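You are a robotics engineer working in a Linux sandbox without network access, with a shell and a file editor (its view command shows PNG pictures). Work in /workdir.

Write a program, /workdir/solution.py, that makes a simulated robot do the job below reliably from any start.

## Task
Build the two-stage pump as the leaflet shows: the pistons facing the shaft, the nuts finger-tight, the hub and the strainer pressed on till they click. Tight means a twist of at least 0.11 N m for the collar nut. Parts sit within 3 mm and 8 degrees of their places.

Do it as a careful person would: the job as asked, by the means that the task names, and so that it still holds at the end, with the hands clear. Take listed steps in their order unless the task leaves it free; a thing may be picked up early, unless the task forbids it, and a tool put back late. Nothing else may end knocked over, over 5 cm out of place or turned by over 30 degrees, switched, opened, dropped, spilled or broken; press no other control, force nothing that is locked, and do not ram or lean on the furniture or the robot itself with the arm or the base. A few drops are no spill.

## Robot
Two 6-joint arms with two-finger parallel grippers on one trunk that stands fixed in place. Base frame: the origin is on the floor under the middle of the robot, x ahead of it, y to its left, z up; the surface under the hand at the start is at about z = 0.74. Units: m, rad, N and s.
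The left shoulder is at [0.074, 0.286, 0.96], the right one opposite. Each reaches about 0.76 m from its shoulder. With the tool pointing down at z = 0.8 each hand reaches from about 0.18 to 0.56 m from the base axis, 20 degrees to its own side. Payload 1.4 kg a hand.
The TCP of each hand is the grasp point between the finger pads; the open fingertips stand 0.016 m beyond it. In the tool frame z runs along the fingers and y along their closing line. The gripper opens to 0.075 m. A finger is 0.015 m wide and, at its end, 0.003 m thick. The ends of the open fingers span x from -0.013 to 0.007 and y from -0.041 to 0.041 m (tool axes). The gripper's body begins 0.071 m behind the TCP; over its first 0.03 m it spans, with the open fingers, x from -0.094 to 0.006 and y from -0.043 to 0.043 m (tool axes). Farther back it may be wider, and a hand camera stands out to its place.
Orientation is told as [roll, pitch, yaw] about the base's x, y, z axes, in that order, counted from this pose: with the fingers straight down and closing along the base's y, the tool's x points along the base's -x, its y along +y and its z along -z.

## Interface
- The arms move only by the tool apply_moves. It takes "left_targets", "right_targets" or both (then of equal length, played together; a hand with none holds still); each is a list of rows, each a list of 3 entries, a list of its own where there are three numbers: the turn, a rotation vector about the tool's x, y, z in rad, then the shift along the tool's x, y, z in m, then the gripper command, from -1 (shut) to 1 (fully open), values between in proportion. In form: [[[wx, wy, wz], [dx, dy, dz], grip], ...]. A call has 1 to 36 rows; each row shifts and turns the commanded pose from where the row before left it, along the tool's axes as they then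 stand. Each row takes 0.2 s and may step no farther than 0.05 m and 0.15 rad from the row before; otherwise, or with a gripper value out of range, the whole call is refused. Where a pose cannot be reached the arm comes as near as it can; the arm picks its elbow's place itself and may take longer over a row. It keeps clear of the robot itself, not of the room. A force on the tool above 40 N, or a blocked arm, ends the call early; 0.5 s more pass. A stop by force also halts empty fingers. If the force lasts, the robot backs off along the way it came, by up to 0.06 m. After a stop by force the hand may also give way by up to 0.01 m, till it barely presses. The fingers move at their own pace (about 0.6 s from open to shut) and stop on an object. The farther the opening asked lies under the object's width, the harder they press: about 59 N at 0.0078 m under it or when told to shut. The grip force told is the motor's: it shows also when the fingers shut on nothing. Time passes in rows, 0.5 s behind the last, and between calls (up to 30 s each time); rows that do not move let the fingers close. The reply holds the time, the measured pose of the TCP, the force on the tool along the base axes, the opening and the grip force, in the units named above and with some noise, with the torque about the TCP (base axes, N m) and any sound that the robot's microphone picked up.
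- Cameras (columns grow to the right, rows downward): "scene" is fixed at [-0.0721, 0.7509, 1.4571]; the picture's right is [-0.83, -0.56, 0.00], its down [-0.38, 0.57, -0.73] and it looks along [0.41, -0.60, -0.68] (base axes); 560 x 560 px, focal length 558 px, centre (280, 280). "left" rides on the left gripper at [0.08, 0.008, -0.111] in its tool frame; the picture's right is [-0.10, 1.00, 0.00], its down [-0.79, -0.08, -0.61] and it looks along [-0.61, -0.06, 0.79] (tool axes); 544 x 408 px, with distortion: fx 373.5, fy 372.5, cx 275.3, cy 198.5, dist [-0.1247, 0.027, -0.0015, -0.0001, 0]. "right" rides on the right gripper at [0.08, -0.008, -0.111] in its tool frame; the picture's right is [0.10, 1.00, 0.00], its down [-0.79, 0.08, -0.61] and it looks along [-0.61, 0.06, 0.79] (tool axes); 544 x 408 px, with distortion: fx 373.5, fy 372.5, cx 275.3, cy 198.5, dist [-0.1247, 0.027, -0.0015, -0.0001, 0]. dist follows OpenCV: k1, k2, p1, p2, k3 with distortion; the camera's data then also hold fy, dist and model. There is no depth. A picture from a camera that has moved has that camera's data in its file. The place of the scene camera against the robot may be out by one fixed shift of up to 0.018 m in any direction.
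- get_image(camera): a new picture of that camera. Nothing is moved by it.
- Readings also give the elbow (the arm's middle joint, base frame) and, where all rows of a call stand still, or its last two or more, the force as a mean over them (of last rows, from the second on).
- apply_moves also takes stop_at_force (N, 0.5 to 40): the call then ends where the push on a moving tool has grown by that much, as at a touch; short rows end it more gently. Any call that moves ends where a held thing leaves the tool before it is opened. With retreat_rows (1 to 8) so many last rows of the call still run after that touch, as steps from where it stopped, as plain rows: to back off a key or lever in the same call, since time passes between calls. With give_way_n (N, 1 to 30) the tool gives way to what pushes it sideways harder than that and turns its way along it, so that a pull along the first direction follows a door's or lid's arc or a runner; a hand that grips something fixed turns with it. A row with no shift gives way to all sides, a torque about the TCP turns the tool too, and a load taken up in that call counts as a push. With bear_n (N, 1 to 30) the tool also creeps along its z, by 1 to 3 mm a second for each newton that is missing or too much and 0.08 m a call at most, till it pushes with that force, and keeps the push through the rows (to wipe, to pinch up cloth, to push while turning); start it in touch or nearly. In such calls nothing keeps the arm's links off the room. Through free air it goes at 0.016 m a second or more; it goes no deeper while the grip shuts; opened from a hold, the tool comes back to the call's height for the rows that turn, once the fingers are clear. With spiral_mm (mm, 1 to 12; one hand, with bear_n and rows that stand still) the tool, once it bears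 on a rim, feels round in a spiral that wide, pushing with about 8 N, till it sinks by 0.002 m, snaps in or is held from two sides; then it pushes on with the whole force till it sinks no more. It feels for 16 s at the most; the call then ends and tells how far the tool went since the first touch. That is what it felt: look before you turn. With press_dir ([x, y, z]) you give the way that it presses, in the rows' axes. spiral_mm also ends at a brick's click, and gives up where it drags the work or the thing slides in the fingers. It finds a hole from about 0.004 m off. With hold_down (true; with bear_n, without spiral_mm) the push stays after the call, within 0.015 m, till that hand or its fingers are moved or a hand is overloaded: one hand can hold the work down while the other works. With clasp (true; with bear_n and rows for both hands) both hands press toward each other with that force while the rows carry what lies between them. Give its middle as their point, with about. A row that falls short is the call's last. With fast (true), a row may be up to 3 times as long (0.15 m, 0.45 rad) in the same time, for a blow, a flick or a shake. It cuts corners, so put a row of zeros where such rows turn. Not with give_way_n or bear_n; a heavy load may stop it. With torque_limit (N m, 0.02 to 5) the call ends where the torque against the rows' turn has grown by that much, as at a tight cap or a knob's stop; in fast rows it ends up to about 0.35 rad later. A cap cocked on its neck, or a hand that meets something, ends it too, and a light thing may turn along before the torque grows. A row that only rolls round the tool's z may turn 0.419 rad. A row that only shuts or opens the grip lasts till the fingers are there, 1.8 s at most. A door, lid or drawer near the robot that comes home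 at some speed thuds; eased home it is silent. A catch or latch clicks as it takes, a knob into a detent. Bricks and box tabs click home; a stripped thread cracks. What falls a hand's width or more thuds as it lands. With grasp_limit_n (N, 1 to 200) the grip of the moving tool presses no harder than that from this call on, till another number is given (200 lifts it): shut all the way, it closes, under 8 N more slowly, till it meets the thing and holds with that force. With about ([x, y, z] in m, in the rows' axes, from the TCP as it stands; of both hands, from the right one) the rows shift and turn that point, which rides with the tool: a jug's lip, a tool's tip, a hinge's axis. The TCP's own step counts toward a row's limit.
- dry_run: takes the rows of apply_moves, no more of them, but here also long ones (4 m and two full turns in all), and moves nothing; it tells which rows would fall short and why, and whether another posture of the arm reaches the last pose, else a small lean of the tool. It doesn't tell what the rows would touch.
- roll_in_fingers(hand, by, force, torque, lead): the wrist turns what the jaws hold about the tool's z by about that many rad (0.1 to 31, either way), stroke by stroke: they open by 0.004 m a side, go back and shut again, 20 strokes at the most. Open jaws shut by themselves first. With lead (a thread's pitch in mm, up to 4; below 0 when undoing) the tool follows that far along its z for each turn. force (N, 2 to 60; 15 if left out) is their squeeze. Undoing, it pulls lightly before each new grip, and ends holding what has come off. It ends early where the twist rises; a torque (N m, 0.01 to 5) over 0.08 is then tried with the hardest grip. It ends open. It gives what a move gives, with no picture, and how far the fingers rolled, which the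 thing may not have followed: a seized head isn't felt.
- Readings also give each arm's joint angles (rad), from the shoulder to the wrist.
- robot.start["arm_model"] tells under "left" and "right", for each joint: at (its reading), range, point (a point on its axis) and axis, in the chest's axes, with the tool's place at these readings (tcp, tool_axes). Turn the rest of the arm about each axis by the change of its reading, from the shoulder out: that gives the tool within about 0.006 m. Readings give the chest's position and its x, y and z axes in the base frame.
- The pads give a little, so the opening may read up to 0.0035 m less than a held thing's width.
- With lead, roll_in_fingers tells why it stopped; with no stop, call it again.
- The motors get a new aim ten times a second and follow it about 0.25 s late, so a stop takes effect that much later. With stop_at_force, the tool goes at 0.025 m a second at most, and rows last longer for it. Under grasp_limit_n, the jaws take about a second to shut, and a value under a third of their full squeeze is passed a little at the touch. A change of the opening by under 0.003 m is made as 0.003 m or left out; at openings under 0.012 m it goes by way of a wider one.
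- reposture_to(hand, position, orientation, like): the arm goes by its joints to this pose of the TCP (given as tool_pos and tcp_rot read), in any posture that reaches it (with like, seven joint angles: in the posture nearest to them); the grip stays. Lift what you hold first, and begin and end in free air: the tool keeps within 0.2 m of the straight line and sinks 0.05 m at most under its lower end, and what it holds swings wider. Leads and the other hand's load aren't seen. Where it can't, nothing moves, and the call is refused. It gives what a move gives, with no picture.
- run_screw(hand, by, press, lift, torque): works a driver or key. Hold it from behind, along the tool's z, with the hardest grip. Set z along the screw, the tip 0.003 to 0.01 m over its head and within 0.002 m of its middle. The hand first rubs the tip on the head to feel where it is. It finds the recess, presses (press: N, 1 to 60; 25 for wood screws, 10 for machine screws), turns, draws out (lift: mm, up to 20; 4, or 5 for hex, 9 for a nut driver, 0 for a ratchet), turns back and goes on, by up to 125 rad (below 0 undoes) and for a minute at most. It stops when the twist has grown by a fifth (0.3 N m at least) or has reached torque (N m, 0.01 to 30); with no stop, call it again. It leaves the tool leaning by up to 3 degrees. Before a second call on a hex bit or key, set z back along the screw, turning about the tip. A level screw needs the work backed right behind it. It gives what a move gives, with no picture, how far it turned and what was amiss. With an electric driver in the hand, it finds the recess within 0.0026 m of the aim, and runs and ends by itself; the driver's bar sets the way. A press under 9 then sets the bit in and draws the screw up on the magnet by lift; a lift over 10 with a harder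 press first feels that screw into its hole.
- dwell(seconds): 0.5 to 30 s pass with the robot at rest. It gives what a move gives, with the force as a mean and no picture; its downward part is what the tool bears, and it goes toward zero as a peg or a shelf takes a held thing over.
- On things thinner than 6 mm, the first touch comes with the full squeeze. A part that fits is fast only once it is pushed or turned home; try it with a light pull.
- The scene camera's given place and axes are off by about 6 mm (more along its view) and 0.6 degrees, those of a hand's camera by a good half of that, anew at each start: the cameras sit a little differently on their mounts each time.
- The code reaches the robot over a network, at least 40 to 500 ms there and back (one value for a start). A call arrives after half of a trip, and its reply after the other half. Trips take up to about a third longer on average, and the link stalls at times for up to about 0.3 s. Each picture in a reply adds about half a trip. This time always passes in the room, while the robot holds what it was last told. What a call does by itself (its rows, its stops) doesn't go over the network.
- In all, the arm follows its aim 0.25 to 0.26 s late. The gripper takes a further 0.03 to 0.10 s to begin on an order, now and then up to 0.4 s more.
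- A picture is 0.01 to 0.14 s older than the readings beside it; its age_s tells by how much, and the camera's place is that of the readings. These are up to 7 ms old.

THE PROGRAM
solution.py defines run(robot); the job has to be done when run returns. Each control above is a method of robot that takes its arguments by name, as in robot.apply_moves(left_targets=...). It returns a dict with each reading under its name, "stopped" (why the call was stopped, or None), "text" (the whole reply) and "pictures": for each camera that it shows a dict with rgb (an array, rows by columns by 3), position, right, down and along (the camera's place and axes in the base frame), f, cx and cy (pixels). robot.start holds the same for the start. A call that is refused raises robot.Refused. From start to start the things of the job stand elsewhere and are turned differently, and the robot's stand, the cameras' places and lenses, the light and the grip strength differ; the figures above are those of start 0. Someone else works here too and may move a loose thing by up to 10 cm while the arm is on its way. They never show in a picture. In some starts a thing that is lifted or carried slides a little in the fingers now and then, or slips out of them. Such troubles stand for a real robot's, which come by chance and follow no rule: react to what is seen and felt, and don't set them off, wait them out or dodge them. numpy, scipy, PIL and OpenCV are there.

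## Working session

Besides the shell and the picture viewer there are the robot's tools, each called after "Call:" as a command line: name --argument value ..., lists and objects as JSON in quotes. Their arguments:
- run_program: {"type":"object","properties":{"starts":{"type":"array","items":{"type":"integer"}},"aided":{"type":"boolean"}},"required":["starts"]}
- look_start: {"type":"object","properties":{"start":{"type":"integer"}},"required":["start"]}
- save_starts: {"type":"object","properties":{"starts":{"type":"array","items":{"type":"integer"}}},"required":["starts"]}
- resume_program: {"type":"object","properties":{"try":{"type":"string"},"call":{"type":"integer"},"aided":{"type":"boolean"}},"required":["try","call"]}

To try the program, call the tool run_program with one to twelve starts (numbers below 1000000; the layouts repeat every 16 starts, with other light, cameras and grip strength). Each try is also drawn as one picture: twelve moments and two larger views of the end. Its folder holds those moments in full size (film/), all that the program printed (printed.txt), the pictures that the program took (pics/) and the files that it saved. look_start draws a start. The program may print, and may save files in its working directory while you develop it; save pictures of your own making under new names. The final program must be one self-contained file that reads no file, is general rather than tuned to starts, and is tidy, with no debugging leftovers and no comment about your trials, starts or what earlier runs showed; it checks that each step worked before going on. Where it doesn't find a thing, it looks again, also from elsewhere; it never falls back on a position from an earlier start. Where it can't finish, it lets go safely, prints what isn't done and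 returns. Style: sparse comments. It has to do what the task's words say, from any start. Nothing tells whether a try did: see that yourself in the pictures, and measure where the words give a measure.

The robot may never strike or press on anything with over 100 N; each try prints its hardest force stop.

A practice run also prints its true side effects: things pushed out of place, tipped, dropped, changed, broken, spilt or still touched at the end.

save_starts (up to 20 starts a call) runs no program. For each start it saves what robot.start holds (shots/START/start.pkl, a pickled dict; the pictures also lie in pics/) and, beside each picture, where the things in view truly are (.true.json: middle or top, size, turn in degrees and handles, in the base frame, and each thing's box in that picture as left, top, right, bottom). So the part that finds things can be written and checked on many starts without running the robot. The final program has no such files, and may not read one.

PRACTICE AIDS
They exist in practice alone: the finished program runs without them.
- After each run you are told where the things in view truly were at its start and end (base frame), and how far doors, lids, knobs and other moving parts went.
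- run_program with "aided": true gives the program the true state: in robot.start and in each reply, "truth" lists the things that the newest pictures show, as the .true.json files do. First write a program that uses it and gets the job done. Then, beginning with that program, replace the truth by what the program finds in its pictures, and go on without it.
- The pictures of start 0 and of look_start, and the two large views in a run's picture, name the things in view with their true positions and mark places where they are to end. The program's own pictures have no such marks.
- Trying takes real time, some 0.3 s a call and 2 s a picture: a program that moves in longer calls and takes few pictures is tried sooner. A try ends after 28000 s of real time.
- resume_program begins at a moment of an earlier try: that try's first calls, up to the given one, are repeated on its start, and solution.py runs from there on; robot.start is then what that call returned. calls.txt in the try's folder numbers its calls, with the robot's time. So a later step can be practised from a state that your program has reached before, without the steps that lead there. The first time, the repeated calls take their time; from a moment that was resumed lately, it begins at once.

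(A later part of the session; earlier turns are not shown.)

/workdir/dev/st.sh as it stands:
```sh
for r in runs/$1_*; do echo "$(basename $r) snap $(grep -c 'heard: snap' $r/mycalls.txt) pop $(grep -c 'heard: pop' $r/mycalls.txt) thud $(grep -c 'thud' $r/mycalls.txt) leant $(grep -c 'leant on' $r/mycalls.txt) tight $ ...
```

Call:
run_program --starts '[115,116,117,118,119,120,121,122,123,124,125,126]'

```text
start 115: the program ran to its end; ended at 1357 s after 806 calls; force stops 0; side effects: none; picture: runs/054_start115/film.png
truly, at the start (base frame, m): drive shaft middle [0.639, 0.323, 0.79], turned 78.0 degrees; idler gear middle [0.186, -0.061, 0.761], turned -23.0 degrees; port plate middle [0.373, 0.344, 0.749], turned -51.0 degrees; eccentric bearing middle [0.382, -0.162, 0.747], turned 130.0 degrees; piston element middle [0.37, -0.463, 0.753], turned -179.0 degrees; piston element middle [0.305, -0.138, 0.753], turned 104.0 degrees; piston element middle [0.2, 0.045, 0.753], turned 90.0 degrees; bearing carrier middle [0.22, 0.134, 0.749], turned 0.0 degrees; shaft bearing middle [0.374, 0.117, 0.745], turned -73.0 degrees; bronze spacer middle [0.46, -0.268, 0.745], turned -102.0 degrees; drive spider middle [0.465, -0.364, 0.745], turned 89.0 degrees; collar nut middle [0.288, -0.217, 0.748], turned -60.0 degrees; collar nut middle [0.572, -0.147, 0.748], turned 90.0 degrees; collar nut middle [0.231, -0.129, 0.748], turned -88.0 degrees; coupling hub middle [0.522, -0.062, 0.752], turned 102.0 degrees; suction strainer middle [0.636, 0.2, 0.766], turned 101.0 degrees
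truly, at the end (base frame, m): drive shaft middle [0.4, 0.0, 0.811], turned 24.0 degrees; idler gear middle [0.4, -0.03, 0.781], turned 30.0 degrees; port plate middle [0.4, 0.0, 0.793], turned -90.0 degrees; piston element middle [0.363, -0.021, 0.805], turned -149.0 degrees; piston element middle [0.436, -0.021, 0.805], turned -30.0 degrees; piston element middle [0.4, 0.042, 0.805], turned 90.0 degrees; bearing carrier middle [0.399, 0.011, 0.828], turned -90.0 degrees; shaft bearing middle [0.4, 0.0, 0.832], turned -23.0 degrees; bronze spacer middle [0.4, 0.0, 0.842], turned -15.0 degrees; drive spider middle [0.4, 0.0, 0.868], turned 174.0 degrees; collar nut middle [0.441, -0.024, 0.834], turned 110.0 degrees; collar nut middle [0.359, -0.024, 0.834], turned -137.0 degrees; coupling hub middle [0.4, 0.0, 0.861], turned 114.0 degrees; suction strainer middle [0.312, 0.0, 0.799], turned 94.0 degrees; gear board middle [0.39, 0.19, 0.75], turned -90.0 degrees
Trying again: the left arm can't reach there.
Trying again: the right arm can't reach there.
Trying again: the left arm can't reach there.
The pump is built.

start 116: the program ran to its end; ended at 1159 s after 733 calls; force stops 0; side effects: none; picture: runs/054_start116/film.png
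truly, at the start (base frame, m): drive shaft middle [0.263, 0.17, 0.79], turned -129.0 degrees; idler gear middle [0.542, 0.162, 0.761], turned -150.0 degrees; port plate middle [0.313, 0.368, 0.749], turned -11.0 degrees; eccentric bearing middle [0.6, 0.172, 0.747], turned 160.0 degrees; piston element middle [0.276, 0.097, 0.753], turned -139.0 degrees; piston element middle [0.469, -0.376, 0.753], turned -71.0 degrees; piston element middle [0.307, -0.133, 0.753], turned 56.0 degrees; bearing carrier middle [0.642, 0.324, 0.749], turned -14.0 degrees; shaft bearing middle [0.301, -0.006, 0.745], turned 162.0 degrees; bronze spacer middle [0.407, -0.068, 0.745], turned -94.0 degrees; drive spider middle [0.611, -0.329, 0.745], turned 125.0 degrees; collar nut middle [0.236, -0.232, 0.748], turned -69.0 degrees; collar nut middle [0.366, -0.264, 0.748], turned 158.0 degrees; collar nut middle [0.315, -0.195, 0.748], turned 119.0 degrees; coupling hub middle [0.493, -0.143, 0.752], turned -124.0 degrees; suction strainer middle [0.528, 0.004, 0.776], turned 23.0 degrees
truly, at the end (base frame, m): idler gear middle [0.45, 0.02, 0.781], turned 114.0 degrees; port plate middle [0.45, 0.05, 0.793], turned -90.0 degrees; piston element middle [0.486, 0.028, 0.805], turned -30.0 degrees; piston element middle [0.45, 0.092, 0.805], turned 91.0 degrees; piston element middle [0.413, 0.029, 0.805], turned -150.0 degrees; bearing carrier middle [0.45, 0.061, 0.828], turned -90.0 degrees; shaft bearing middle [0.45, 0.05, 0.832], turned 175.0 degrees; drive spider middle [0.45, 0.049, 0.868], turned -165.0 degrees; collar nut middle [0.45, 0.097, 0.834], turned 147.0 degrees; collar nut middle [0.409, 0.026, 0.834], turned 67.0 degrees; collar nut middle [0.491, 0.026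, 0.834], turned 70.0 degrees; coupling hub middle [0.45, 0.05, 0.861], turned -105.0 degrees; suction strainer middle [0.362, 0.05, 0.799], turned 116.0 degrees; gear board middle [0.44, 0.24, 0.75], turned -90.0 degrees
Trying again: the right arm can't reach there.
The pump is built.

start 117: the program ran to its end; ended at 1524 s after 882 calls; force stops 0; side effects: none; picture: runs/054_start117/film.png
truly, at the start (base frame, m): drive shaft middle [0.211, -0.064, 0.79], turned 111.0 degrees; idler gear middle [0.327, 0.089, 0.771], turned 32.0 degrees; port plate middle [0.264, 0.407, 0.749], turned 130.0 degrees; eccentric bearing middle [0.523, -0.124, 0.747], turned 135.0 degrees; piston element middle [0.225, 0.005, 0.753], turned -84.0 degrees; piston element middle [0.287, -0.311, 0.753], turned -3.0 degrees; piston element middle [0.215, -0.349, 0.753], turned 24.0 degrees; bearing carrier middle [0.536, 0.422, 0.749], turned 102.0 degrees; shaft bearing middle [0.557, -0.3, 0.745], turned -5.0 degrees; bronze spacer middle [0.524, -0.245, 0.745], turned 22.0 degrees; drive spider middle [0.52, 0.092, 0.745], turned 134.0 degrees; collar nut middle [0.232, 0.093, 0.748], turned 111.0 degrees; collar nut middle [0.311, -0.208, 0.748], turned 109.0 degrees; collar nut middle [0.224, -0.244, 0.748], turned -165.0 degrees; coupling hub middle [0.247, -0.156, 0.752], turned 109.0 degrees; suction strainer middle [0.461, 0.274, 0.766], turned 13.0 degrees
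truly, at the end (base frame, m): drive shaft middle [0.4, 0.0, 0.811], turned 96.0 degrees; port plate middle [0.401, 0.0, 0.793], turned -90.0 degrees; piston element middle [0.364, -0.022, 0.805], turned -149.0 degrees; piston element middle [0.437, -0.021, 0.805], turned -29.0 degrees; piston element middle [0.401, 0.042, 0.805], turned 91.0 degrees; bearing carrier middle [0.39, -0.006, 0.828], turned 30.0 degrees; shaft bearing middle [0.401, 0.0, 0.832], turned 73.0 degrees; drive spider middle [0.401, 0.001, 0.868], turned 74.0 degrees; collar nut middle [0.359, -0.024, 0.834], turned 176.0 degrees; collar nut middle [0.441, -0.024, 0.834], turned -5.0 degrees; collar nut middle [0.4, 0.047, 0.834], turned -64.0 degrees; coupling hub middle [0.4, 0.0, 0.861], turned 74.0 degrees; suction strainer middle [0.312, 0.0, 0.799], turned -29.0 degrees; gear board middle [0.39, 0.19, 0.75], turned -90.0 degrees
Trying again: the left arm can't reach there.
Trying again: the right arm can't reach there.
Trying again: the port plate has slipped out.
Trying again: the piston element has slipped out.
The pump is built.

start 118: the program ran to its end; ended at 1679 s after 879 calls; force stops 0; side effects: none; picture: runs/054_start118/film.png
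truly, at the start (base frame, m): drive shaft middle [0.445, -0.104, 0.79], turned -171.0 degrees; idler gear middle [0.351, 0.124, 0.761], turned 144.0 degrees; port plate middle [0.407, 0.436, 0.749], turned -66.0 degrees; eccentric bearing middle [0.381, -0.136, 0.747], turned -120.0 degrees; piston element middle [0.522, -0.378, 0.753], turned 106.0 degrees; piston element middle [0.392, -0.341, 0.753], turned -8.0 degrees; piston element middle [0.336, 0.057, 0.753], turned 95.0 degrees; bearing carrier middle [0.63, 0.375, 0.749], turned 121.0 degrees; shaft bearing middle [0.331, -0.347, 0.745], turned 127.0 degrees; bronze spacer middle [0.399, -0.211, 0.745], turned 86.0 degrees; drive spider middle [0.618, -0.056, 0.745], turned -152.0 degrees; collar nut middle [0.335, -0.025, 0.748], turned 128.0 degrees; collar nut middle [0.537, -0.206, 0.748], turned 30.0 degrees; collar nut middle [0.554, -0.098, 0.748], turned 122.0 degrees; coupling hub middle [0.291, -0.203, 0.752], turned -48.0 degrees; suction strainer middle [0.453, 0.171, 0.758], turned 53.0 degrees
truly, at the end (base frame, m): idler gear middle [0.5, 0.02, 0.781], turned 118.0 degrees; port plate middle [0.5, 0.05, 0.793], turned -90.0 degrees; eccentric bearing middle [0.499, 0.049, 0.809], turned -82.0 degrees; piston element middle [0.5, 0.092, 0.805], turned 89.0 degrees; piston element middle [0.536, 0.029, 0.805], turned -32.0 degrees; piston element middle [0.463, 0.029, 0.805], turned -150.0 degrees; bearing carrier middle [0.49, 0.044, 0.828], turned 30.0 degrees; shaft bearing middle [0.5, 0.05, 0.832], turned -161.0 degrees; bronze spacer middle [0.5, 0.049, 0.842], turned 109.0 degrees; drive spider middle [0.5, 0.049, 0.868], turned -131.0 degrees; collar nut middle [0.541, 0.026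, 0.834], turned 23.0 degrees; collar nut middle [0.5, 0.097, 0.834], turned -34.0 degrees; collar nut middle [0.459, 0.026, 0.834], turned -45.0 degrees; coupling hub middle [0.5, 0.05, 0.861], turned -11.0 degrees; suction strainer middle [0.412, 0.05, 0.799], turned 101.0 degrees; gear board middle [0.49, 0.24, 0.75], turned -90.0 degrees
Trying again: the piston element has slipped out.
The pump is built.

start 119: the program ran to its end; ended at 1451 s after 883 calls; force stops 0; side effects: none; picture: runs/054_start119/film.png
truly, at the start (base frame, m): drive shaft middle [0.558, -0.116, 0.8], turned 29.0 degrees; idler gear middle [0.472, -0.144, 0.771], turned 94.0 degrees; port plate middle [0.375, 0.275, 0.749], turned -66.0 degrees; eccentric bearing middle [0.345, -0.112, 0.747], turned 72.0 degrees; piston element middle [0.409, -0.293, 0.753], turned -64.0 degrees; piston element middle [0.303, -0.329, 0.753], turned -156.0 degrees; piston element middle [0.274, -0.219, 0.753], turned -79.0 degrees; bearing carrier middle [0.593, 0.318, 0.749], turned -19.0 degrees; shaft bearing middle [0.622, -0.303, 0.745], turned -118.0 degrees; bronze spacer middle [0.443, -0.461, 0.745], turned 115.0 degrees; drive spider middle [0.636, 0.009, 0.745], turned -177.0 degrees; collar nut middle [0.572, -0.366, 0.748], turned -31.0 degrees; collar nut middle [0.432, -0.382, 0.748], turned -39.0 degrees; collar nut middle [0.644, -0.06, 0.748], turned -132.0 degrees; coupling hub middle [0.58, -0.415, 0.752], turned 87.0 degrees; suction strainer middle [0.312, 0.006, 0.766], turned -158.0 degrees
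truly, at the end (base frame, m): drive shaft middle [0.5, -0.05, 0.811], turned 31.0 degrees; port plate middle [0.5, -0.05, 0.793], turned -90.0 degrees; eccentric bearing middle [0.501, -0.049, 0.809], turned 54.0 degrees; piston element middle [0.501, -0.009, 0.805], turned 91.0 degrees; bearing carrier middle [0.501, -0.038, 0.828], turned -90.0 degrees; bronze spacer middle [0.5, -0.05, 0.842], turned 135.0 degrees; drive spider middle [0.501, -0.05, 0.868], turned -177.0 degrees; collar nut middle [0.5, -0.003, 0.834], turned -91.0 degrees; coupling hub middle [0.5, -0.05, 0.861], turned 122.0 degrees; suction strainer middle [0.412, -0.05, 0.799], turned -123.0 degrees
Trying again: the port plate has slipped out.
Trying again: the port plate has slipped out.
Trying again: the eccentric bearing has slipped out.
Trying again: the piston element has slipped out.
Trying again: the piston element has slipped out.
The pump is built.

start 120: the program ran to its end; ended at 1288 s after 804 calls; force stops 0; side effects: none; picture: runs/054_start120/film.png
truly, at the start (base frame, m): drive shaft middle [0.299, 0.342, 0.79], turned 82.0 degrees; idler gear middle [0.335, 0.005, 0.761], turned 126.0 degrees; port plate middle [0.371, 0.496, 0.749], turned 53.0 degrees; eccentric bearing middle [0.668, 0.086, 0.747], turned -82.0 degrees; piston element middle [0.319, 0.107, 0.753], turned 131.0 degrees; piston element middle [0.416, -0.014, 0.753], turned -86.0 degrees; piston element middle [0.295, -0.174, 0.753], turned 133.0 degrees; bearing carrier middle [0.668, 0.552, 0.749], turned 107.0 degrees; shaft bearing middle [0.572, -0.113, 0.745], turned 106.0 degrees; bronze spacer middle [0.572, -0.271, 0.745], turned 43.0 degrees; drive spider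 middle [0.594, -0.033, 0.745], turned 179.0 degrees; collar nut middle [0.445, -0.253, 0.748], turned 79.0 degrees; collar nut middle [0.528, 0.0, 0.748], turned -89.0 degrees; collar nut middle [0.599, 0.076, 0.748], turned -170.0 degrees; coupling hub middle [0.437, -0.165, 0.752], turned -76.0 degrees; suction strainer middle [0.44, 0.084, 0.776], turned 109.0 degrees
truly, at the end (base frame, m): port plate middle [0.5, 0.15, 0.793], turned -90.0 degrees; piston element middle [0.463, 0.129, 0.805], turned -150.0 degrees; piston element middle [0.536, 0.129, 0.805], turned -32.0 degrees; piston element middle [0.499, 0.192, 0.805], turned 90.0 degrees; bearing carrier middle [0.49, 0.144, 0.828], turned 30.0 degrees; shaft bearing middle [0.5, 0.15, 0.832], turned 153.0 degrees; drive spider middle [0.5, 0.151, 0.868], turned -159.0 degrees; collar nut middle [0.459, 0.126, 0.834], turned 24.0 degrees; collar nut middle [0.541, 0.126, 0.834], turned 145.0 degrees; collar nut middle [0.5, 0.197, 0.834], turned 71.0 degrees; coupling hub middle [0.5, 0.15, 0.861], turned -40.0 degrees; suction strainer middle [0.412, 0.15, 0.799], turned -84.0 degrees; gear board middle [0.49, 0.34, 0.75], turned -90.0 degrees
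Trying again: the left arm can't reach there.
The pump is built.

start 121: the program ran to its end; ended at 1298 s after 775 calls; force stops 0; side effects: none; picture: runs/054_start121/film.png
truly, at the start (base frame, m): drive shaft middle [0.286, 0.182, 0.79], turned -11.0 degrees; idler gear middle [0.602, 0.296, 0.761], turned -147.0 degrees; port plate middle [0.402, 0.43, 0.749], turned -90.0 degrees; eccentric bearing middle [0.599, 0.102, 0.747], turned -110.0 degrees; piston element middle [0.3, -0.098, 0.753], turned -163.0 degrees; piston element middle [0.343, 0.01, 0.753], turned 89.0 degrees; piston element middle [0.44, -0.245, 0.753], turned -5.0 degrees; bearing carrier middle [0.596, 0.44, 0.749], turned -106.0 degrees; shaft bearing middle [0.414, -0.097, 0.745], turned 59.0 degrees; bronze spacer middle [0.618, -0.206, 0.745], turned 3.0 degrees; drive spider middle [0.582, 0.183, 0.745], turned 168.0 degrees; collar nut middle [0.36, -0.105, 0.748], turned -159.0 degrees; collar nut middle [0.232, 0.105, 0.748], turned 12.0 degrees; collar nut middle [0.549, 0.01, 0.748], turned -17.0 degrees; coupling hub middle [0.37, -0.249, 0.752], turned 72.0 degrees; suction strainer middle [0.325, 0.158, 0.758], turned 120.0 degrees
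truly, at the end (base frame, m): idler gear middle [0.45, 0.07, 0.781], turned -151.0 degrees; port plate middle [0.45, 0.1, 0.793], turned -90.0 degrees; piston element middle [0.486, 0.079, 0.805], turned -31.0 degrees; piston element middle [0.413, 0.079, 0.805], turned -150.0 degrees; bearing carrier middle [0.46, 0.093, 0.828], turned 150.0 degrees; shaft bearing middle [0.45, 0.1, 0.832], turned 97.0 degrees; drive spider middle [0.45, 0.1, 0.868], turned 97.0 degrees; collar nut middle [0.491, 0.076, 0.834], turned 115.0 degrees; collar nut middle [0.409, 0.076, 0.834], turned -17.0 degrees; collar nut middle [0.45, 0.147, 0.834], turned -80.0 degrees; coupling hub middle [0.45, 0.1, 0.861], turned 97.0 degrees; suction strainer middle [0.362, 0.1, 0.799], turned -97.0 degrees; gear board middle [0.44, 0.29, 0.75], turned -90.0 degrees
The pump is built.

start 122: the program ran to its end; ended at 1414 s after 807 calls; force stops 0; side effects: none; picture: runs/054_start122/film.png
truly, at the start (base frame, m): drive shaft middle [0.631, 0.097, 0.79], turned -40.0 degrees; idler gear middle [0.477, 0.145, 0.771], turned -172.0 degrees; port plate middle [0.364, 0.5, 0.749], turned -141.0 degrees; eccentric bearing middle [0.481, -0.111, 0.747], turned 178.0 degrees; piston element middle [0.431, -0.191, 0.753], turned 67.0 degrees; piston element middle [0.324, -0.004, 0.753], turned -73.0 degrees; piston element middle [0.315, -0.263, 0.753], turned 85.0 degrees; bearing carrier middle [0.342, 0.123, 0.749], turned -177.0 degrees; shaft bearing middle [0.308, -0.165, 0.745], turned -176.0 degrees; bronze spacer middle [0.538, -0.344, 0.745], turned 44.0 degrees; drive spider middle [0.571, -0.243, 0.745], turned 46.0 degrees; collar nut middle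 [0.645, -0.157, 0.748], turned 23.0 degrees; collar nut middle [0.637, -0.003, 0.748], turned -157.0 degrees; collar nut middle [0.525, -0.185, 0.748], turned 151.0 degrees; coupling hub middle [0.607, -0.076, 0.752], turned -52.0 degrees; suction strainer middle [0.501, 0.442, 0.766], turned -132.0 degrees
truly, at the end (base frame, m): drive shaft middle [0.5, 0.05, 0.811], turned -48.0 degrees; port plate middle [0.501, 0.049, 0.793], turned -90.0 degrees; piston element middle [0.501, 0.092, 0.805], turned 90.0 degrees; piston element middle [0.464, 0.029, 0.805], turned -150.0 degrees; bearing carrier middle [0.51, 0.044, 0.828], turned 150.0 degrees; shaft bearing middle [0.5, 0.05, 0.832], turned -26.0 degrees; bronze spacer middle [0.501, 0.05, 0.842], turned 64.0 degrees; drive spider middle [0.501, 0.05, 0.868], turned 85.0 degrees; collar nut middle [0.459, 0.026, 0.834], turned -32.0 degrees; collar nut middle [0.5, 0.097, 0.834], turned 114.0 degrees; collar nut middle [0.541, 0.026, 0.834], turned 71.0 degrees; coupling hub middle [0.5, 0.05, 0.861], turned -35.0 degrees; suction strainer middle [0.412, 0.05, 0.799], turned -166.0 degrees; gear board middle [0.49, 0.24, 0.75], turned -90.0 degrees
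Trying again: the nut isn't seen on its thread.
Trying again: the shaft bearing has slipped out.
The pump is built.

start 123: the program ran to its end; ended at 1218 s after 673 calls; force stops 0; side effects: none; picture: runs/054_start123/film.png
truly, at the start (base frame, m): drive shaft middle [0.446, -0.183, 0.753], turned 176.0 degrees; idler gear middle [0.295, -0.152, 0.761], turned -137.0 degrees; port plate middle [0.27, 0.396, 0.749], turned 84.0 degrees; eccentric bearing middle [0.524, -0.015, 0.747], turned -92.0 degrees; piston element middle [0.297, 0.05, 0.753], turned -142.0 degrees; piston element middle [0.299, -0.432, 0.753], turned 24.0 degrees; piston element middle [0.481, -0.372, 0.753], turned 36.0 degrees; bearing carrier middle [0.424, 0.43, 0.749], turned -124.0 degrees; shaft bearing middle [0.53, -0.186, 0.745], turned -10.0 degrees; bronze spacer middle [0.271, -0.015, 0.745], turned -78.0 degrees; drive spider middle [0.198, -0.274, 0.745], turned 15.0 degrees; collar nut middle [0.259, -0.221, 0.748], turned -166.0 degrees; collar nut middle [0.455, -0.28, 0.748], turned 173.0 degrees; collar nut middle [0.61, -0.231, 0.748], turned 69.0 degrees; coupling hub middle [0.394, -0.292, 0.752], turned 76.0 degrees; suction strainer middle [0.214, 0.078, 0.766], turned 4.0 degrees
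truly, at the end (base frame, m): piston element middle [0.364, -0.021, 0.805], turned -150.0 degrees; bronze spacer middle [0.4, 0.0, 0.842], turned -122.0 degrees; suction strainer middle [0.312, 0.0, 0.799], turned 53.0 degrees; gear board middle [0.39, 0.19, 0.75], turned -90.0 degrees
Trying again: the right arm can't reach there.
Trying again: the bronze spacer isn't where it was.
The pump is built.

start 124: the program ran to its end; ended at 1649 s after 877 calls; force stops 0; side effects: none; picture: runs/054_start124/film.png
truly, at the start (base frame, m): drive shaft middle [0.486, 0.17, 0.771], turned -178.0 degrees; idler gear middle [0.654, -0.015, 0.761], turned -80.0 degrees; port plate middle [0.348, 0.415, 0.749], turned -23.0 degrees; eccentric bearing middle [0.394, -0.054, 0.747], turned 55.0 degrees; piston element middle [0.287, -0.397, 0.753], turned 85.0 degrees; piston element middle [0.302, -0.274, 0.753], turned -80.0 degrees; piston element middle [0.512, -0.24, 0.753], turned -139.0 degrees; bearing carrier middle [0.53, 0.399, 0.749], turned -177.0 degrees; shaft bearing middle [0.579, -0.204, 0.745], turned -141.0 degrees; bronze spacer middle [0.517, -0.302, 0.745], turned -131.0 degrees; drive spider middle [0.617, -0.351, 0.745], turned 123.0 degrees; collar nut middle [0.285, -0.057, 0.748], turned 138.0 degrees; collar nut middle [0.363, -0.283, 0.748], turned 98.0 degrees; collar nut middle [0.318, -0.135, 0.748], turned 137.0 degrees; coupling hub middle [0.458, -0.443, 0.752], turned 50.0 degrees; suction strainer middle [0.501, 0.279, 0.766], turned -10.0 degrees
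truly, at the end (base frame, m): idler gear middle [0.5, -0.03, 0.781], turned -48.0 degrees; port plate middle [0.5, 0.0, 0.793], turned -90.0 degrees; piston element middle [0.5, 0.042, 0.805], turned 89.0 degrees; piston element middle [0.536, -0.021, 0.805], turned -30.0 degrees; piston element middle [0.463, -0.021, 0.805], turned -150.0 degrees; bearing carrier middle [0.51, -0.006, 0.828], turned 150.0 degrees; shaft bearing middle [0.5, 0.0, 0.832], turned -114.0 degrees; drive spider middle [0.5, 0.0, 0.868], turned 166.0 degrees; collar nut middle [0.5, 0.047, 0.834], turned 78.0 degrees; collar nut middle [0.541, -0.024, 0.834], turned 24.0 degrees; collar nut middle [0.459, -0.024, 0.834], turned -3.0 degrees; coupling hub middle [0.5, 0.0, 0.861], turned 106.0 degrees; suction strainer middle [0.412, 0.0, 0.799], turned -56.0 degrees
The pump is built.

start 125: the program ran to its end; ended at 1324 s after 754 calls; force stops 0; side effects: none; picture: runs/054_start125/film.png
truly, at the start (base frame, m): drive shaft middle [0.267, 0.073, 0.79], turned 112.0 degrees; idler gear middle [0.528, 0.068, 0.771], turned 133.0 degrees; port plate middle [0.306, 0.505, 0.749], turned -30.0 degrees; eccentric bearing middle [0.4, -0.282, 0.747], turned 95.0 degrees; piston element middle [0.346, -0.103, 0.753], turned 3.0 degrees; piston element middle [0.243, -0.084, 0.753], turned -86.0 degrees; piston element middle [0.306, -0.342, 0.753], turned 159.0 degrees; bearing carrier middle [0.566, 0.382, 0.749], turned -139.0 degrees; shaft bearing middle [0.427, -0.174, 0.745], turned 92.0 degrees; bronze spacer middle [0.665, -0.138, 0.745], turned 12.0 degrees; drive spider middle [0.354, -0.218, 0.745], turned -168.0 degrees; collar nut middle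 [0.326, -0.024, 0.748], turned -146.0 degrees; collar nut middle [0.29, -0.069, 0.748], turned -178.0 degrees; collar nut middle [0.479, -0.219, 0.748], turned -15.0 degrees; coupling hub middle [0.51, -0.142, 0.752], turned 56.0 degrees; suction strainer middle [0.452, -0.059, 0.766], turned -60.0 degrees
truly, at the end (base frame, m): drive shaft middle [0.45, 0.05, 0.811], turned 132.0 degrees; port plate middle [0.45, 0.05, 0.793], turned -90.0 degrees; eccentric bearing middle [0.449, 0.052, 0.809], turned 106.0 degrees; piston element middle [0.45, 0.092, 0.805], turned 89.0 degrees; piston element middle [0.414, 0.029, 0.805], turned -151.0 degrees; bearing carrier middle [0.46, 0.045, 0.828], turned 150.0 degrees; bronze spacer middle [0.45, 0.05, 0.842], turned -12.0 degrees; drive spider middle [0.45, 0.05, 0.868], turned -154.0 degrees; collar nut middle [0.491, 0.026, 0.834], turned 134.0 degrees; collar nut middle [0.45, 0.097, 0.834], turned 45.0 degrees; collar nut middle [0.409, 0.026, 0.834], turned -108.0 degrees; coupling hub middle [0.45, 0.05, 0.861], turned 85.0 degrees; suction strainer middle [0.362, 0.05, 0.799], turned 35.0 degrees; gear board middle [0.44, 0.24, 0.75], turned -90.0 degrees
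The pump is built.

start 126: the program ran to its end; ended at 1115 s after 696 calls; force stops 0; side effects: none; picture: runs/054_start126/film.png
truly, at the start (base frame, m): drive shaft middle [0.227, 0.158, 0.79], turned 148.0 degrees; idler gear middle [0.548, 0.054, 0.761], turned 108.0 degrees; port plate middle [0.286, 0.496, 0.749], turned 122.0 degrees; eccentric bearing middle [0.397, -0.045, 0.747], turned 6.0 degrees; piston element middle [0.461, -0.041, 0.753], turned -49.0 degrees; piston element middle [0.32, -0.213, 0.753], turned -37.0 degrees; piston element middle [0.549, -0.282, 0.753], turned -162.0 degrees; bearing carrier middle [0.502, 0.439, 0.749], turned -40.0 degrees; shaft bearing middle [0.545, 0.093, 0.745], turned 174.0 degrees; bronze spacer middle [0.284, -0.121, 0.745], turned -106.0 degrees; drive spider middle [0.538, -0.023, 0.745], turned -85.0 degrees; collar nut middle [0.352, -0.262, 0.748], turned -139.0 degrees; collar nut middle [0.359, -0.11, 0.748], turned -127.0 degrees; collar nut middle [0.55, -0.142, 0.748], turned 19.0 degrees; coupling hub middle [0.55, 0.253, 0.752], turned -149.0 degrees; suction strainer middle [0.218, 0.028, 0.766], turned -68.0 degrees
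truly, at the end (base frame, m): idler gear middle [0.4, 0.07, 0.781], turned 132.0 degrees; port plate middle [0.401, 0.1, 0.793], turned -90.0 degrees; piston element middle [0.437, 0.079, 0.805], turned -30.0 degrees; piston element middle [0.4, 0.141, 0.805], turned 91.0 degrees; piston element middle [0.364, 0.078, 0.805], turned -150.0 degrees; bearing carrier middle [0.401, 0.112, 0.828], turned -90.0 degrees; shaft bearing middle [0.401, 0.1, 0.832], turned -177.0 degrees; drive spider middle [0.4, 0.1, 0.868], turned -113.0 degrees; collar nut middle [0.359, 0.076, 0.834], turned 129.0 degrees; collar nut middle [0.441, 0.076, 0.834], turned -50.0 degrees; collar nut middle [0.4, 0.147, 0.834], turned -83.0 degrees; coupling hub middle [0.4, 0.1, 0.861], turned -172.0 degrees; suction strainer middle [0.312, 0.1, 0.799], turned 48.0 degrees; gear board middle [0.39, 0.29, 0.75], turned -90.0 degrees
The pump is built.
```

```bash
cd /workdir; bash dev/st.sh 054 | cut -c1-130; grep -h -B6 -A3 "TROUBLE" runs/054_start122/log.txt | head -40 | cut -c1-200
```

```text
054_start115 snap 2 pop 0 thud 0 leant 0 tight 3 spirals 2 mesh 0 trouble 3 search 0 missing 0 survey 69 real 2010 s sim 1.35e+03 
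054_start116 snap 2 pop 0 thud 0 leant 0 tight 3 spirals 1 mesh 0 trouble 1 search 1 missing 0 survey 69 real 1866 s sim 1.15e+03 
054_start117 snap 2 pop 0 thud 0 leant 0 tight 3 spirals 1 mesh 0 trouble 4 search 2 missing 0 survey 69 real 2108 s sim 1.52e+03 
054_start118 snap 2 pop 0 thud 0 leant 0 tight 3 spirals 4 mesh 1 trouble 1 search 2 missing 0 survey 69 real 2368 s sim 1.67e+03 
054_start119 snap 2 pop 0 thud 0 leant 0 tight 3 spirals 1 mesh 0 trouble 5 search 6 missing 0 survey 69 real 2163 s sim 1.45e+03 
054_start120 snap 2 pop 0 thud 0 leant 0 tight 3 spirals 2 mesh 0 trouble 1 search 0 missing 0 survey 65 real 1960 s sim 1.28e+03 
054_start121 snap 2 pop 0 thud 0 leant 0 tight 3 spirals 1 mesh 1 trouble 0 search 0 missing 1 survey 89 real 2009 s sim 1.29e+03 
054_start122 snap 2 pop 0 thud 1 leant 0 tight 3 spirals 0 mesh 0 trouble 2 search 2 missing 0 survey 73 real 2058 s sim 1.41e+03 
054_start123 snap 2 pop 0 thud 0 leant 0 tight 3 spirals 1 mesh 0 trouble 2 search 1 missing 1 survey 95 real 1883 s sim 1.21e+03 
054_start124 snap 2 pop 0 thud 0 leant 0 tight 3 spirals 2 mesh 0 trouble 0 search 1 missing 0 survey 71 real 2242 s sim 1.64e+03 
054_start125 snap 2 pop 0 thud 0 leant 0 tight 3 spirals 2 mesh 0 trouble 0 search 1 missing 0 survey 67 real 1963 s sim 1.32e+03 
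054_start126 snap 2 pop 0 thud 0 leant 0 tight 3 spirals 0 mesh 0 trouble 0 search 0 missing 0 survey 67 real 1755 s sim 1.11e+03 
 425   tug 1.59 [-4.6 -3.2 -5.8] 11.9
 426   tug 2.41 [-3.0 -3.6 -10.0] 11.9
 430 spanner left 2.34 60 pitch 27.8
 433   pump 0.571 384 [0.3 0.3 -0.4 1.9 3.2 3.5] [0.2 0.3 0.2 4.4 3.3 5.0]
 433   fitted collar nut 0.297 126 [-0.1 -0.2 2.0 0.0 -0.0 10.6] [40.6 -23.7 92.1 0.0 -0.0 -242.1]
 433   askew 0.632 [0.6 -1.0 8.8] 0.677
 433 TROUBLE the nut isn't seen on its thread 
 435   fitted collar nut 0 0 [0.000 0.000 0.000 0.000 0.000 0.000] [40.7 -23.5 90.1 0.0 0.0 -252.6]
 435   askew 0 [-0.0 -0.9 7.9] 9
 438   pump 0.523 702 [0.8 0.5 0.7 -9.1 -2.3 -5.0] [0.3 0.3 0.4 2.3 2.9 3.1]
--
 615 shaft bearing left 0.805 True tool [13.9 0.0] [0.301 -0.168 0.745] 35
 617   seen shaft bearing [1.023 1.129 0.000 0.000 -0.000 -0.000]
 619   part 0.638 0.575 202 [-1.7 0.4 -0.2 -0.0 0.0 0.0]
 623   part 0.661 0.627 198 [0.917 -0.522 0.782 -0.000 0.000 0.000]
 630   closed 33.3 35 0 [-1.4 -0.3 -0.8 2.5 -4.7 0.9] [1.9 -1.8 -0.4]
 632   held 0.672 156 [0.3 0.1 -0.2 -0.9 -5.9 0.0] slid 0.678 wide 0.692 [1.4 0.1 -1.2 -2.1 -24.1 0.0]
 633 TROUBLE the shaft bearing has slipped out 
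 633 SEARCH shaft bearing [0.464 -0.014 0.886]
 633 views 5 0 0
 635   pump 0.592 791 [1.5 1.2 1.1 4.0 0.4 1.5] [0.3 0.3 0.3 2.1 2.1 2.6]
```

View /workdir/runs/054_start123/film.png

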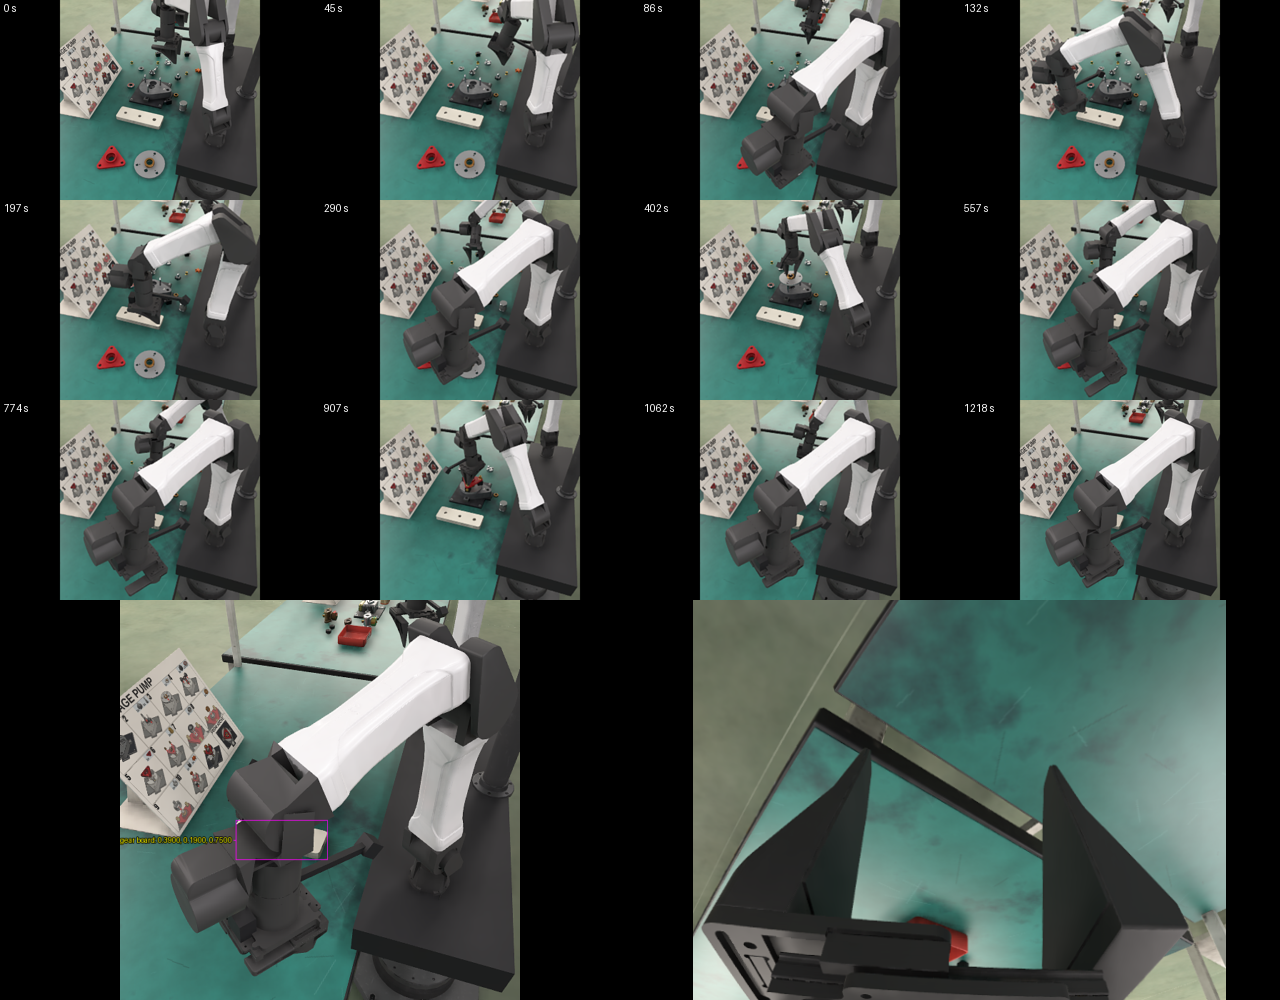

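```bash
cd /workdir; ls runs/054_start123/v | grep fitted | tail -3; n=$(ls runs/054_start123/v | grep fitted | tail -3 | cut -c1-4 | sed 's/^0*//' | sed 's/$/:fitted/' | tr '\n' ' '); python dev/vv.py 054_start123 $n -s 1 -n 3; sed -n '/433 TROUBLE/,/STATE/p' runs/054_start122/log.txt | grep -v " pump " | head -30 | cut -c1-180; cat src/77_nuts.py
```

```text
0643_0242_fitted.pkl
0653_0245_fitted.pkl
0672_0248_fitted.pkl
3
 433 TROUBLE the nut isn't seen on its thread 
 435   fitted collar nut 0 0 [0.000 0.000 0.000 0.000 0.000 0.000] [40.7 -23.5 90.1 0.0 0.0 -252.6]
 435   askew 0 [-0.0 -0.9 7.9] 9
 438   fitted collar nut 0.616 133 [0.3 -0.2 3.1 0.0 0.0 29.9] [40.9 -23.8 93.2 0.0 0.0 -222.7]
 438 spanner left 2.35 60 pitch 27.8
 441   fitted collar nut 0.611 121 [-0.1 -0.2 0.5 0.0 -0.0 -6.5] [40.8 -24.0 93.7 0.0 0.0 -229.2]
 446   first 6.6 1.06
 450   fitted collar nut 0.521 109 [0.1 -0.0 -2.4 0.0 -0.0 -225.5] [40.9 -24.0 91.3 0.0 -0.0 -454.7]
 450   spun 4.21 [0.920 0.836 0.118] 751
 454   fitted collar nut 0.479 120 [0.1 -0.1 -2.6 0.0 -0.0 -34.7] [40.9 -24.1 88.7 0.0 -0.0 -489.4]
 454   askew 0.399 [-1.1 -0.2 7.1] 14.1
 454   spun 1.6 [1.3 1.6 -1.2] 780
 455   pull 0 59.3 11.9 [-0.120 -0.090 0.020] [-3.9 1.7 0.9] None 
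 457   pull -0.71 59.5 11.9 [0.090 0.150 0.050] [-3.1 1.1 1.1] None 
 459   pull -0.487 59.4 11.9 [0.090 0.210 0.070] [-1.500 0.300 0.100] None 
 461   pull -0.629 59.3 11.9 [0.070 0.180 0.030] [-2.9 0.9 0.6] None 
 463   pull -0.685 59.3 11.9 [0.150 0.180 -0.010] [-2.6 0.7 -0.4] None 
 465   pull -0.743 59.6 11.9 [-0.100 -0.110 0.020] [-3.2 1.6 -0.3] None 
 467   pull -0.429 59.3 11.9 [-0.200 -0.070 0.040] [-4.6 2.5 -0.4] None 
 469   pull -0.658 59.1 11.9 [0.030 0.130 0.100] [-1.100 1.300 1.000] None 
 471   pull -0.945 16.4 11.9 [0.070 0.080 -0.040] [-2.1 0.8 -0.7] stopped in row 4 (left hand): the torque grew by the amount asked; the commanded pose is now the measured one 
 472   pull 16.4 20.6 11.9 [-0.030 -0.090 -0.180] [0.200 0.700 -0.600] stopped in row 4 (left hand): the torque grew by the amount asked; the commanded pose is now the measured one
 474   fitted collar nut 0.523 81.7 [0.0 0.1 -1.7 -0.0 -0.0 -358.1] [41.0 -24.0 86.9 0.0 -0.0 -847.5]
 475   tight True -0.114
 475 STATE 9 real 1272 s sim 822 rss 217 max 217
# ---------------------------------------------------------------- running a nut down its stud

THREAD, RUN, TIGHT, NOTCH = 1.25 * MM, 6.6 * MM, 0.22, 15 * DEG
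STROKES = [NUT.grips[0].grasps([30 * DEG], pitch * DEG)[0] for pitch in PITCHES + [-12]]


class Spanner:
    """Turns a nut with the fingers, in strokes about the stud. Angles count clockwise from a stroke's beginning."""

    def __init__(self, handler, nut, level):
        self.handler, self.nut, self.level, self.free = handler, nut, level, True

    def choose(self):
        """Picks the arm, its lean and the longest stroke for which it has room."""
        handler, nut = self.handler, self.nut
        others, options = handler.scene.relief([nut]), []
        places = np.array([nut.pose @ flat(yaw=-k * NOTCH) for k in range(24)])
        for arm in handler.arms:
            cost = pose_costs(arm, NUT, places, STROKES, others)
            for notches, price in ((12, 0.0), (8, 0.3), (4, 1.2)):
                worst = np.max([np.roll(cost, -k, 0) for k in range(notches + 1)], 0) + price
                options.append((worst.min(), arm, notches, *np.unravel_index(worst.argmin(), worst.shape)))
        cost, self.arm, notches, first, grasp = min(options, key=lambda option: option[0])
        if cost == np.inf:
            raise Failure("no hand has room to turn the nut")
        self.sweep, self.grasp, self.yaw = notches * NOTCH, STROKES[grasp], yaw_of(places[first])
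        self.angle, self.bias = -first % 4 * NOTCH, np.zeros(3)
        note("spanner", self.arm.side, cost, notches * 15, "pitch", self.grasp.pose[2, 0] / -DEG)  #dbg

    @property
    def height(self):
        return self.nut.pose[2, 3] - self.level

    def tool(self, angle, sunk=0.0):
        x, y, z = self.nut.pose[:3, 3]
        return flat(x, y, max(z - sunk, self.level), self.yaw - angle) @ self.grasp.pose

    def see(self):
        view = self.arm.look()
        self.handler.survey.locate(self.arm, view)
        if not self.handler.see_fitted(self.arm, view, self.nut):
            raise Trouble("the nut isn't seen on its thread")

    def reach(self):
        arm, relief = self.arm, self.handler.scene.relief()
        self.handler.survey.make_way(arm, relief)
        arm.travel(shifted(self.tool(self.angle), Z * 0.017), relief, self.grasp.opening)
        self.see()
        arm.settle(shifted(self.tool(self.angle), Z * 0.014), MM, 3)
        if arm.sink(self.tool(self.angle), MM) > 3 * MM:
            raise Trouble("the fingers meet something by the nut")
        self.bias = (arm.aim[:3, 3] - arm.pose[:3, 3]) / 2

    def arc(self, start, end, step, sunk=0.0):
        count = int(abs(end - start) / step) + 1
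        return [shifted(self.tool(angle, sunk), self.bias) for angle in np.linspace(start, end, count + 1)[1:]]

    def spin(self, turn):
        """Quick strokes, each with a light push, while the nut is still well above its seat."""
        aims, grips = [self.arm.aim], []
        for stroke in range(max(int(turn / self.sweep), 1)):
            sunk = THREAD * (stroke + 1) * self.sweep / math.tau
            fore, back = self.arc(self.angle, self.sweep, 0.425, sunk + 0.5 * MM), self.arc(self.sweep, 0, 0.425, sunk)
            aims += aims[-1:] + fore + 2 * fore[-1:] + back
            grips += [-1] * (len(fore) + 2) + [grip_for(self.grasp.opening)] * (len(back) + 1)
            self.angle = 0.0
        if not self.arm.move(aims[1:], grips, fast=True):
            raise Trouble("the nut doesn't run freely")
        self.bias += self.arm.gap(self.tool(0, sunk))[:3] / 2

    def pull(self):
        """A slow stroke; tells how far it went before the twist stopped it, or 0 if the fingers slip on a fast nut."""
        arm, start = self.arm, self.angle
        fore = [arm.aim] + self.arc(start, self.sweep, 0.14)
        arm.move(fore, [-1] * len(fore), torque_limit=TIGHT)
        self.angle = self.sweep / 2 + yaw_of(self.tool(self.sweep / 2) @ inv(arm.pose))
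        sunk = min(THREAD * (self.angle - start) / math.tau, self.height - 1.6 * MM)
        self.nut.pose = shifted(self.nut.pose, -Z * max(sunk, 0))
        note("  pull", start / DEG, self.angle / DEG, arm.opening * 1e3, np.array(arm.reply[arm.side + "_wrist_torque"]), arm.force, arm.reply["stopped"], sounds(arm))  #dbg
        if arm.opening < 9 * MM:
            arm.open(self.grasp.opening)
            raise Trouble("the fingers have lost the nut")
        if arm.reply[arm.side + "_wrist_torque"][2] > 1.2 * TIGHT:
            return 0.0
        return self.angle - start if "torque" in (arm.reply["stopped"] or "") else np.inf

    def regrip(self):
        start, self.angle = self.angle, wrap(self.angle, 60 * DEG)
        back = [self.arm.aim] + self.arc(start, self.angle, 0.425)
        self.arm.move(back, [grip_for(self.grasp.opening)] * len(back), fast=True)
        self.bias += self.arm.gap(self.tool(self.angle))[:3] / 2

    def finish(self):
        """Slow strokes till the twist stops two in a row, the second one at once."""
        before = np.inf
        for _ in range(int((3 + max(self.height, 0) / THREAD) * math.tau / self.sweep) + 4):
            went = self.pull()
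            if before < np.inf and went < 12 * DEG:
                return True
            before = went
            if self.angle > self.sweep - 20 * DEG:
                self.regrip()
        return False

    def tighten(self):
        self.choose()
        self.reach()
        self.level = max(self.level, self.nut.pose[2, 3] - RUN)
        note("  first", self.height * 1e3, (self.level - self.handler.scene.on_pump(z=86)[2, 3]) * 1e3)  #dbg
        while self.free and (before := self.height) > 2.4 * MM:
            self.free = False
            self.spin(min((before - 1.6 * MM) / THREAD, 2) * math.tau)
            self.see()
            self.free = self.height < before - 0.25 * MM
            note("  spun", self.height * 1e3, self.bias * 1e3, self.arm.reply["time_s"])  #dbg
        tight = self.finish()
        self.arm.open(self.grasp.opening)
        self.see()
        self.arm.shift(Z * 0.017)
        note("  tight", tight, self.height * 1e3)  #dbg
        if not tight or self.height > 4 * MM:
            raise Trouble("the nut isn't tight on the carrier")
```

View /workdir/tmp/v.png

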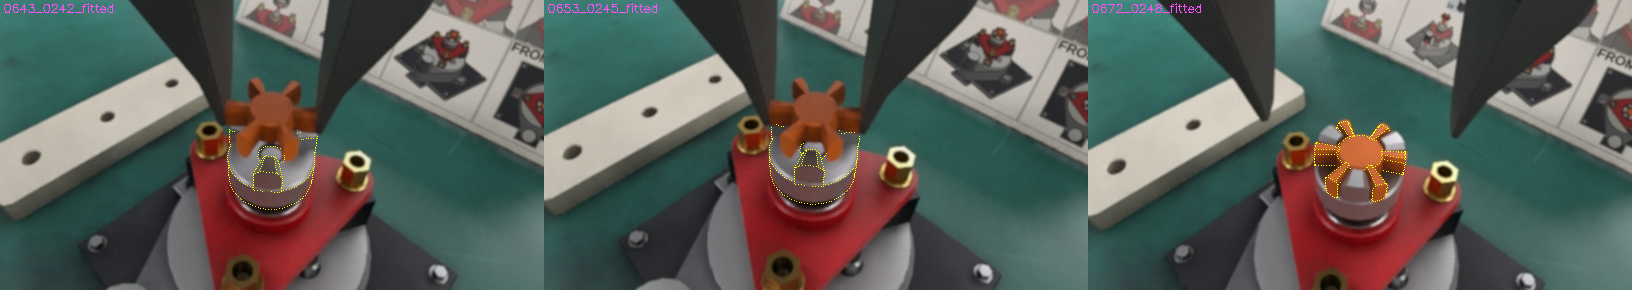

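```bash
cd /workdir; for s in 115 116 117 120 123; do echo "== $s"; grep -v " pump " runs/054_start$s/log.txt | grep -B3 -A1 "can't reach" | cut -c1-170; done; grep -h -c "out of reach" runs/054_start1{15,16,17,20,23}/mycalls.txt
```

```text
== 115
  69 ('coupling hub', 5.0) ('gear board', 5.0) ('shaft bearing', 5.0) ('eccentric bearing', 5.0) ('piston element', 5.0) ('port plate', 4.5) ('bearing carrier', 3.7) ('co
  69 STATE survey real 215 s sim 176 rss 204 max 204
  69 idler gear left 2.98 True tool [24.2 -0.0] [0.195 -0.060 0.761] 12
  72 TROUBLE the left arm can't reach there 
  72 idler gear right 3.01 True tool [24.2 -0.0] [0.195 -0.060 0.761] 12
  77   seen piston element idler gear [-4.0 -0.9 0.0 -0.0 -0.0 -4.6]
  78 TROUBLE the right arm can't reach there 
  78 idler gear left 4.58 True tool [24.2 -0.0] [0.191 -0.061 0.761] 12
  82 TROUBLE the left arm can't reach there 
  82 idler gear right 4.63 False tool [-23.3 0.0] [0.191 -0.061 0.761] 12
== 116
 283   part 0.667 0.635 203 [0.7 1.1 3.0 -0.0 -0.0 8.4]
 289   closed 23.6 24 0 [-0.5 0.2 0.1 1.7 0.5 0.8] [-0.900 -0.400 1.300]
 291   held 0.669 161 [-0.4 0.0 0.0 -0.3 -10.8 1.8] slid 0.675 wide 0.677 [-0.7 -0.0 0.2 -0.8 -17.7 1.1]
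 291 TROUBLE the right arm can't reach there 
 293   held 0.691 162 [0.0 -0.0 0.1 -0.6 -4.9 -6.4] slid 0.693 wide 0.695 [-0.1 -0.0 0.2 -1.9 -8.3 -9.6]
== 117
 104 drive shaft left 0.836 True tool [7.0 0.0] [0.200 -0.066 0.790] 15
 106   seen coupling hub drive shaft collar nut piston element [0.1 2.6 0.0 -0.0 -0.0 -13.6]
 108   part 0.508 0.469 355 [0.5 0.2 2.5 -0.0 -0.0 1.5]
 111 TROUBLE the left arm can't reach there 
 112 drive shaft right 0.894 True tool [7.0 0.0] [0.200 -0.063 0.790] 15
 117   seen drive shaft piston element collar nut [-1.1 0.0 -0.0 0.0 0.0 7.1]
 119   part 0.507 0.47 355 [-0.3 0.4 2.6 0.0 -0.0 6.3]
 121 TROUBLE the right arm can't reach there 
 122 drive shaft right 1.23 True tool [7.0 0.0] [0.199 -0.063 0.790] 15
== 120
 114   seen drive spider collar nut [1.4 6.3 -0.0 -0.0 -0.0 -184.0]
 114 collar nut left 8.41 False tool [25.1 0.0] [0.612 0.087 0.748] 14
 116   part 0.639 0.591 99.7 [0.4 1.4 0.4 -0.0 -0.0 134.3]
 116 TROUBLE the left arm can't reach there 
 116 idler gear left 0.103 True tool [7.0 -0.0] [0.347 0.012 0.761] 12
== 123
 121 drive shaft right 11.4 False tool [36.7 -5.1] [0.450 -0.180 0.755] 15
 123   seen shaft bearing drive shaft [-3.6 -0.5 0.9 -62.7 -16.5 -80.6]
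 125   part 0.324 0.291 270 [-0.0 1.1 -0.4 4.7 0.7 -0.6]
 125 TROUBLE the right arm can't reach there 
 125 drive shaft right 10.8 False tool [36.8 2.8] [0.449 -0.177 0.754] 15
3
0
2
0
0
```

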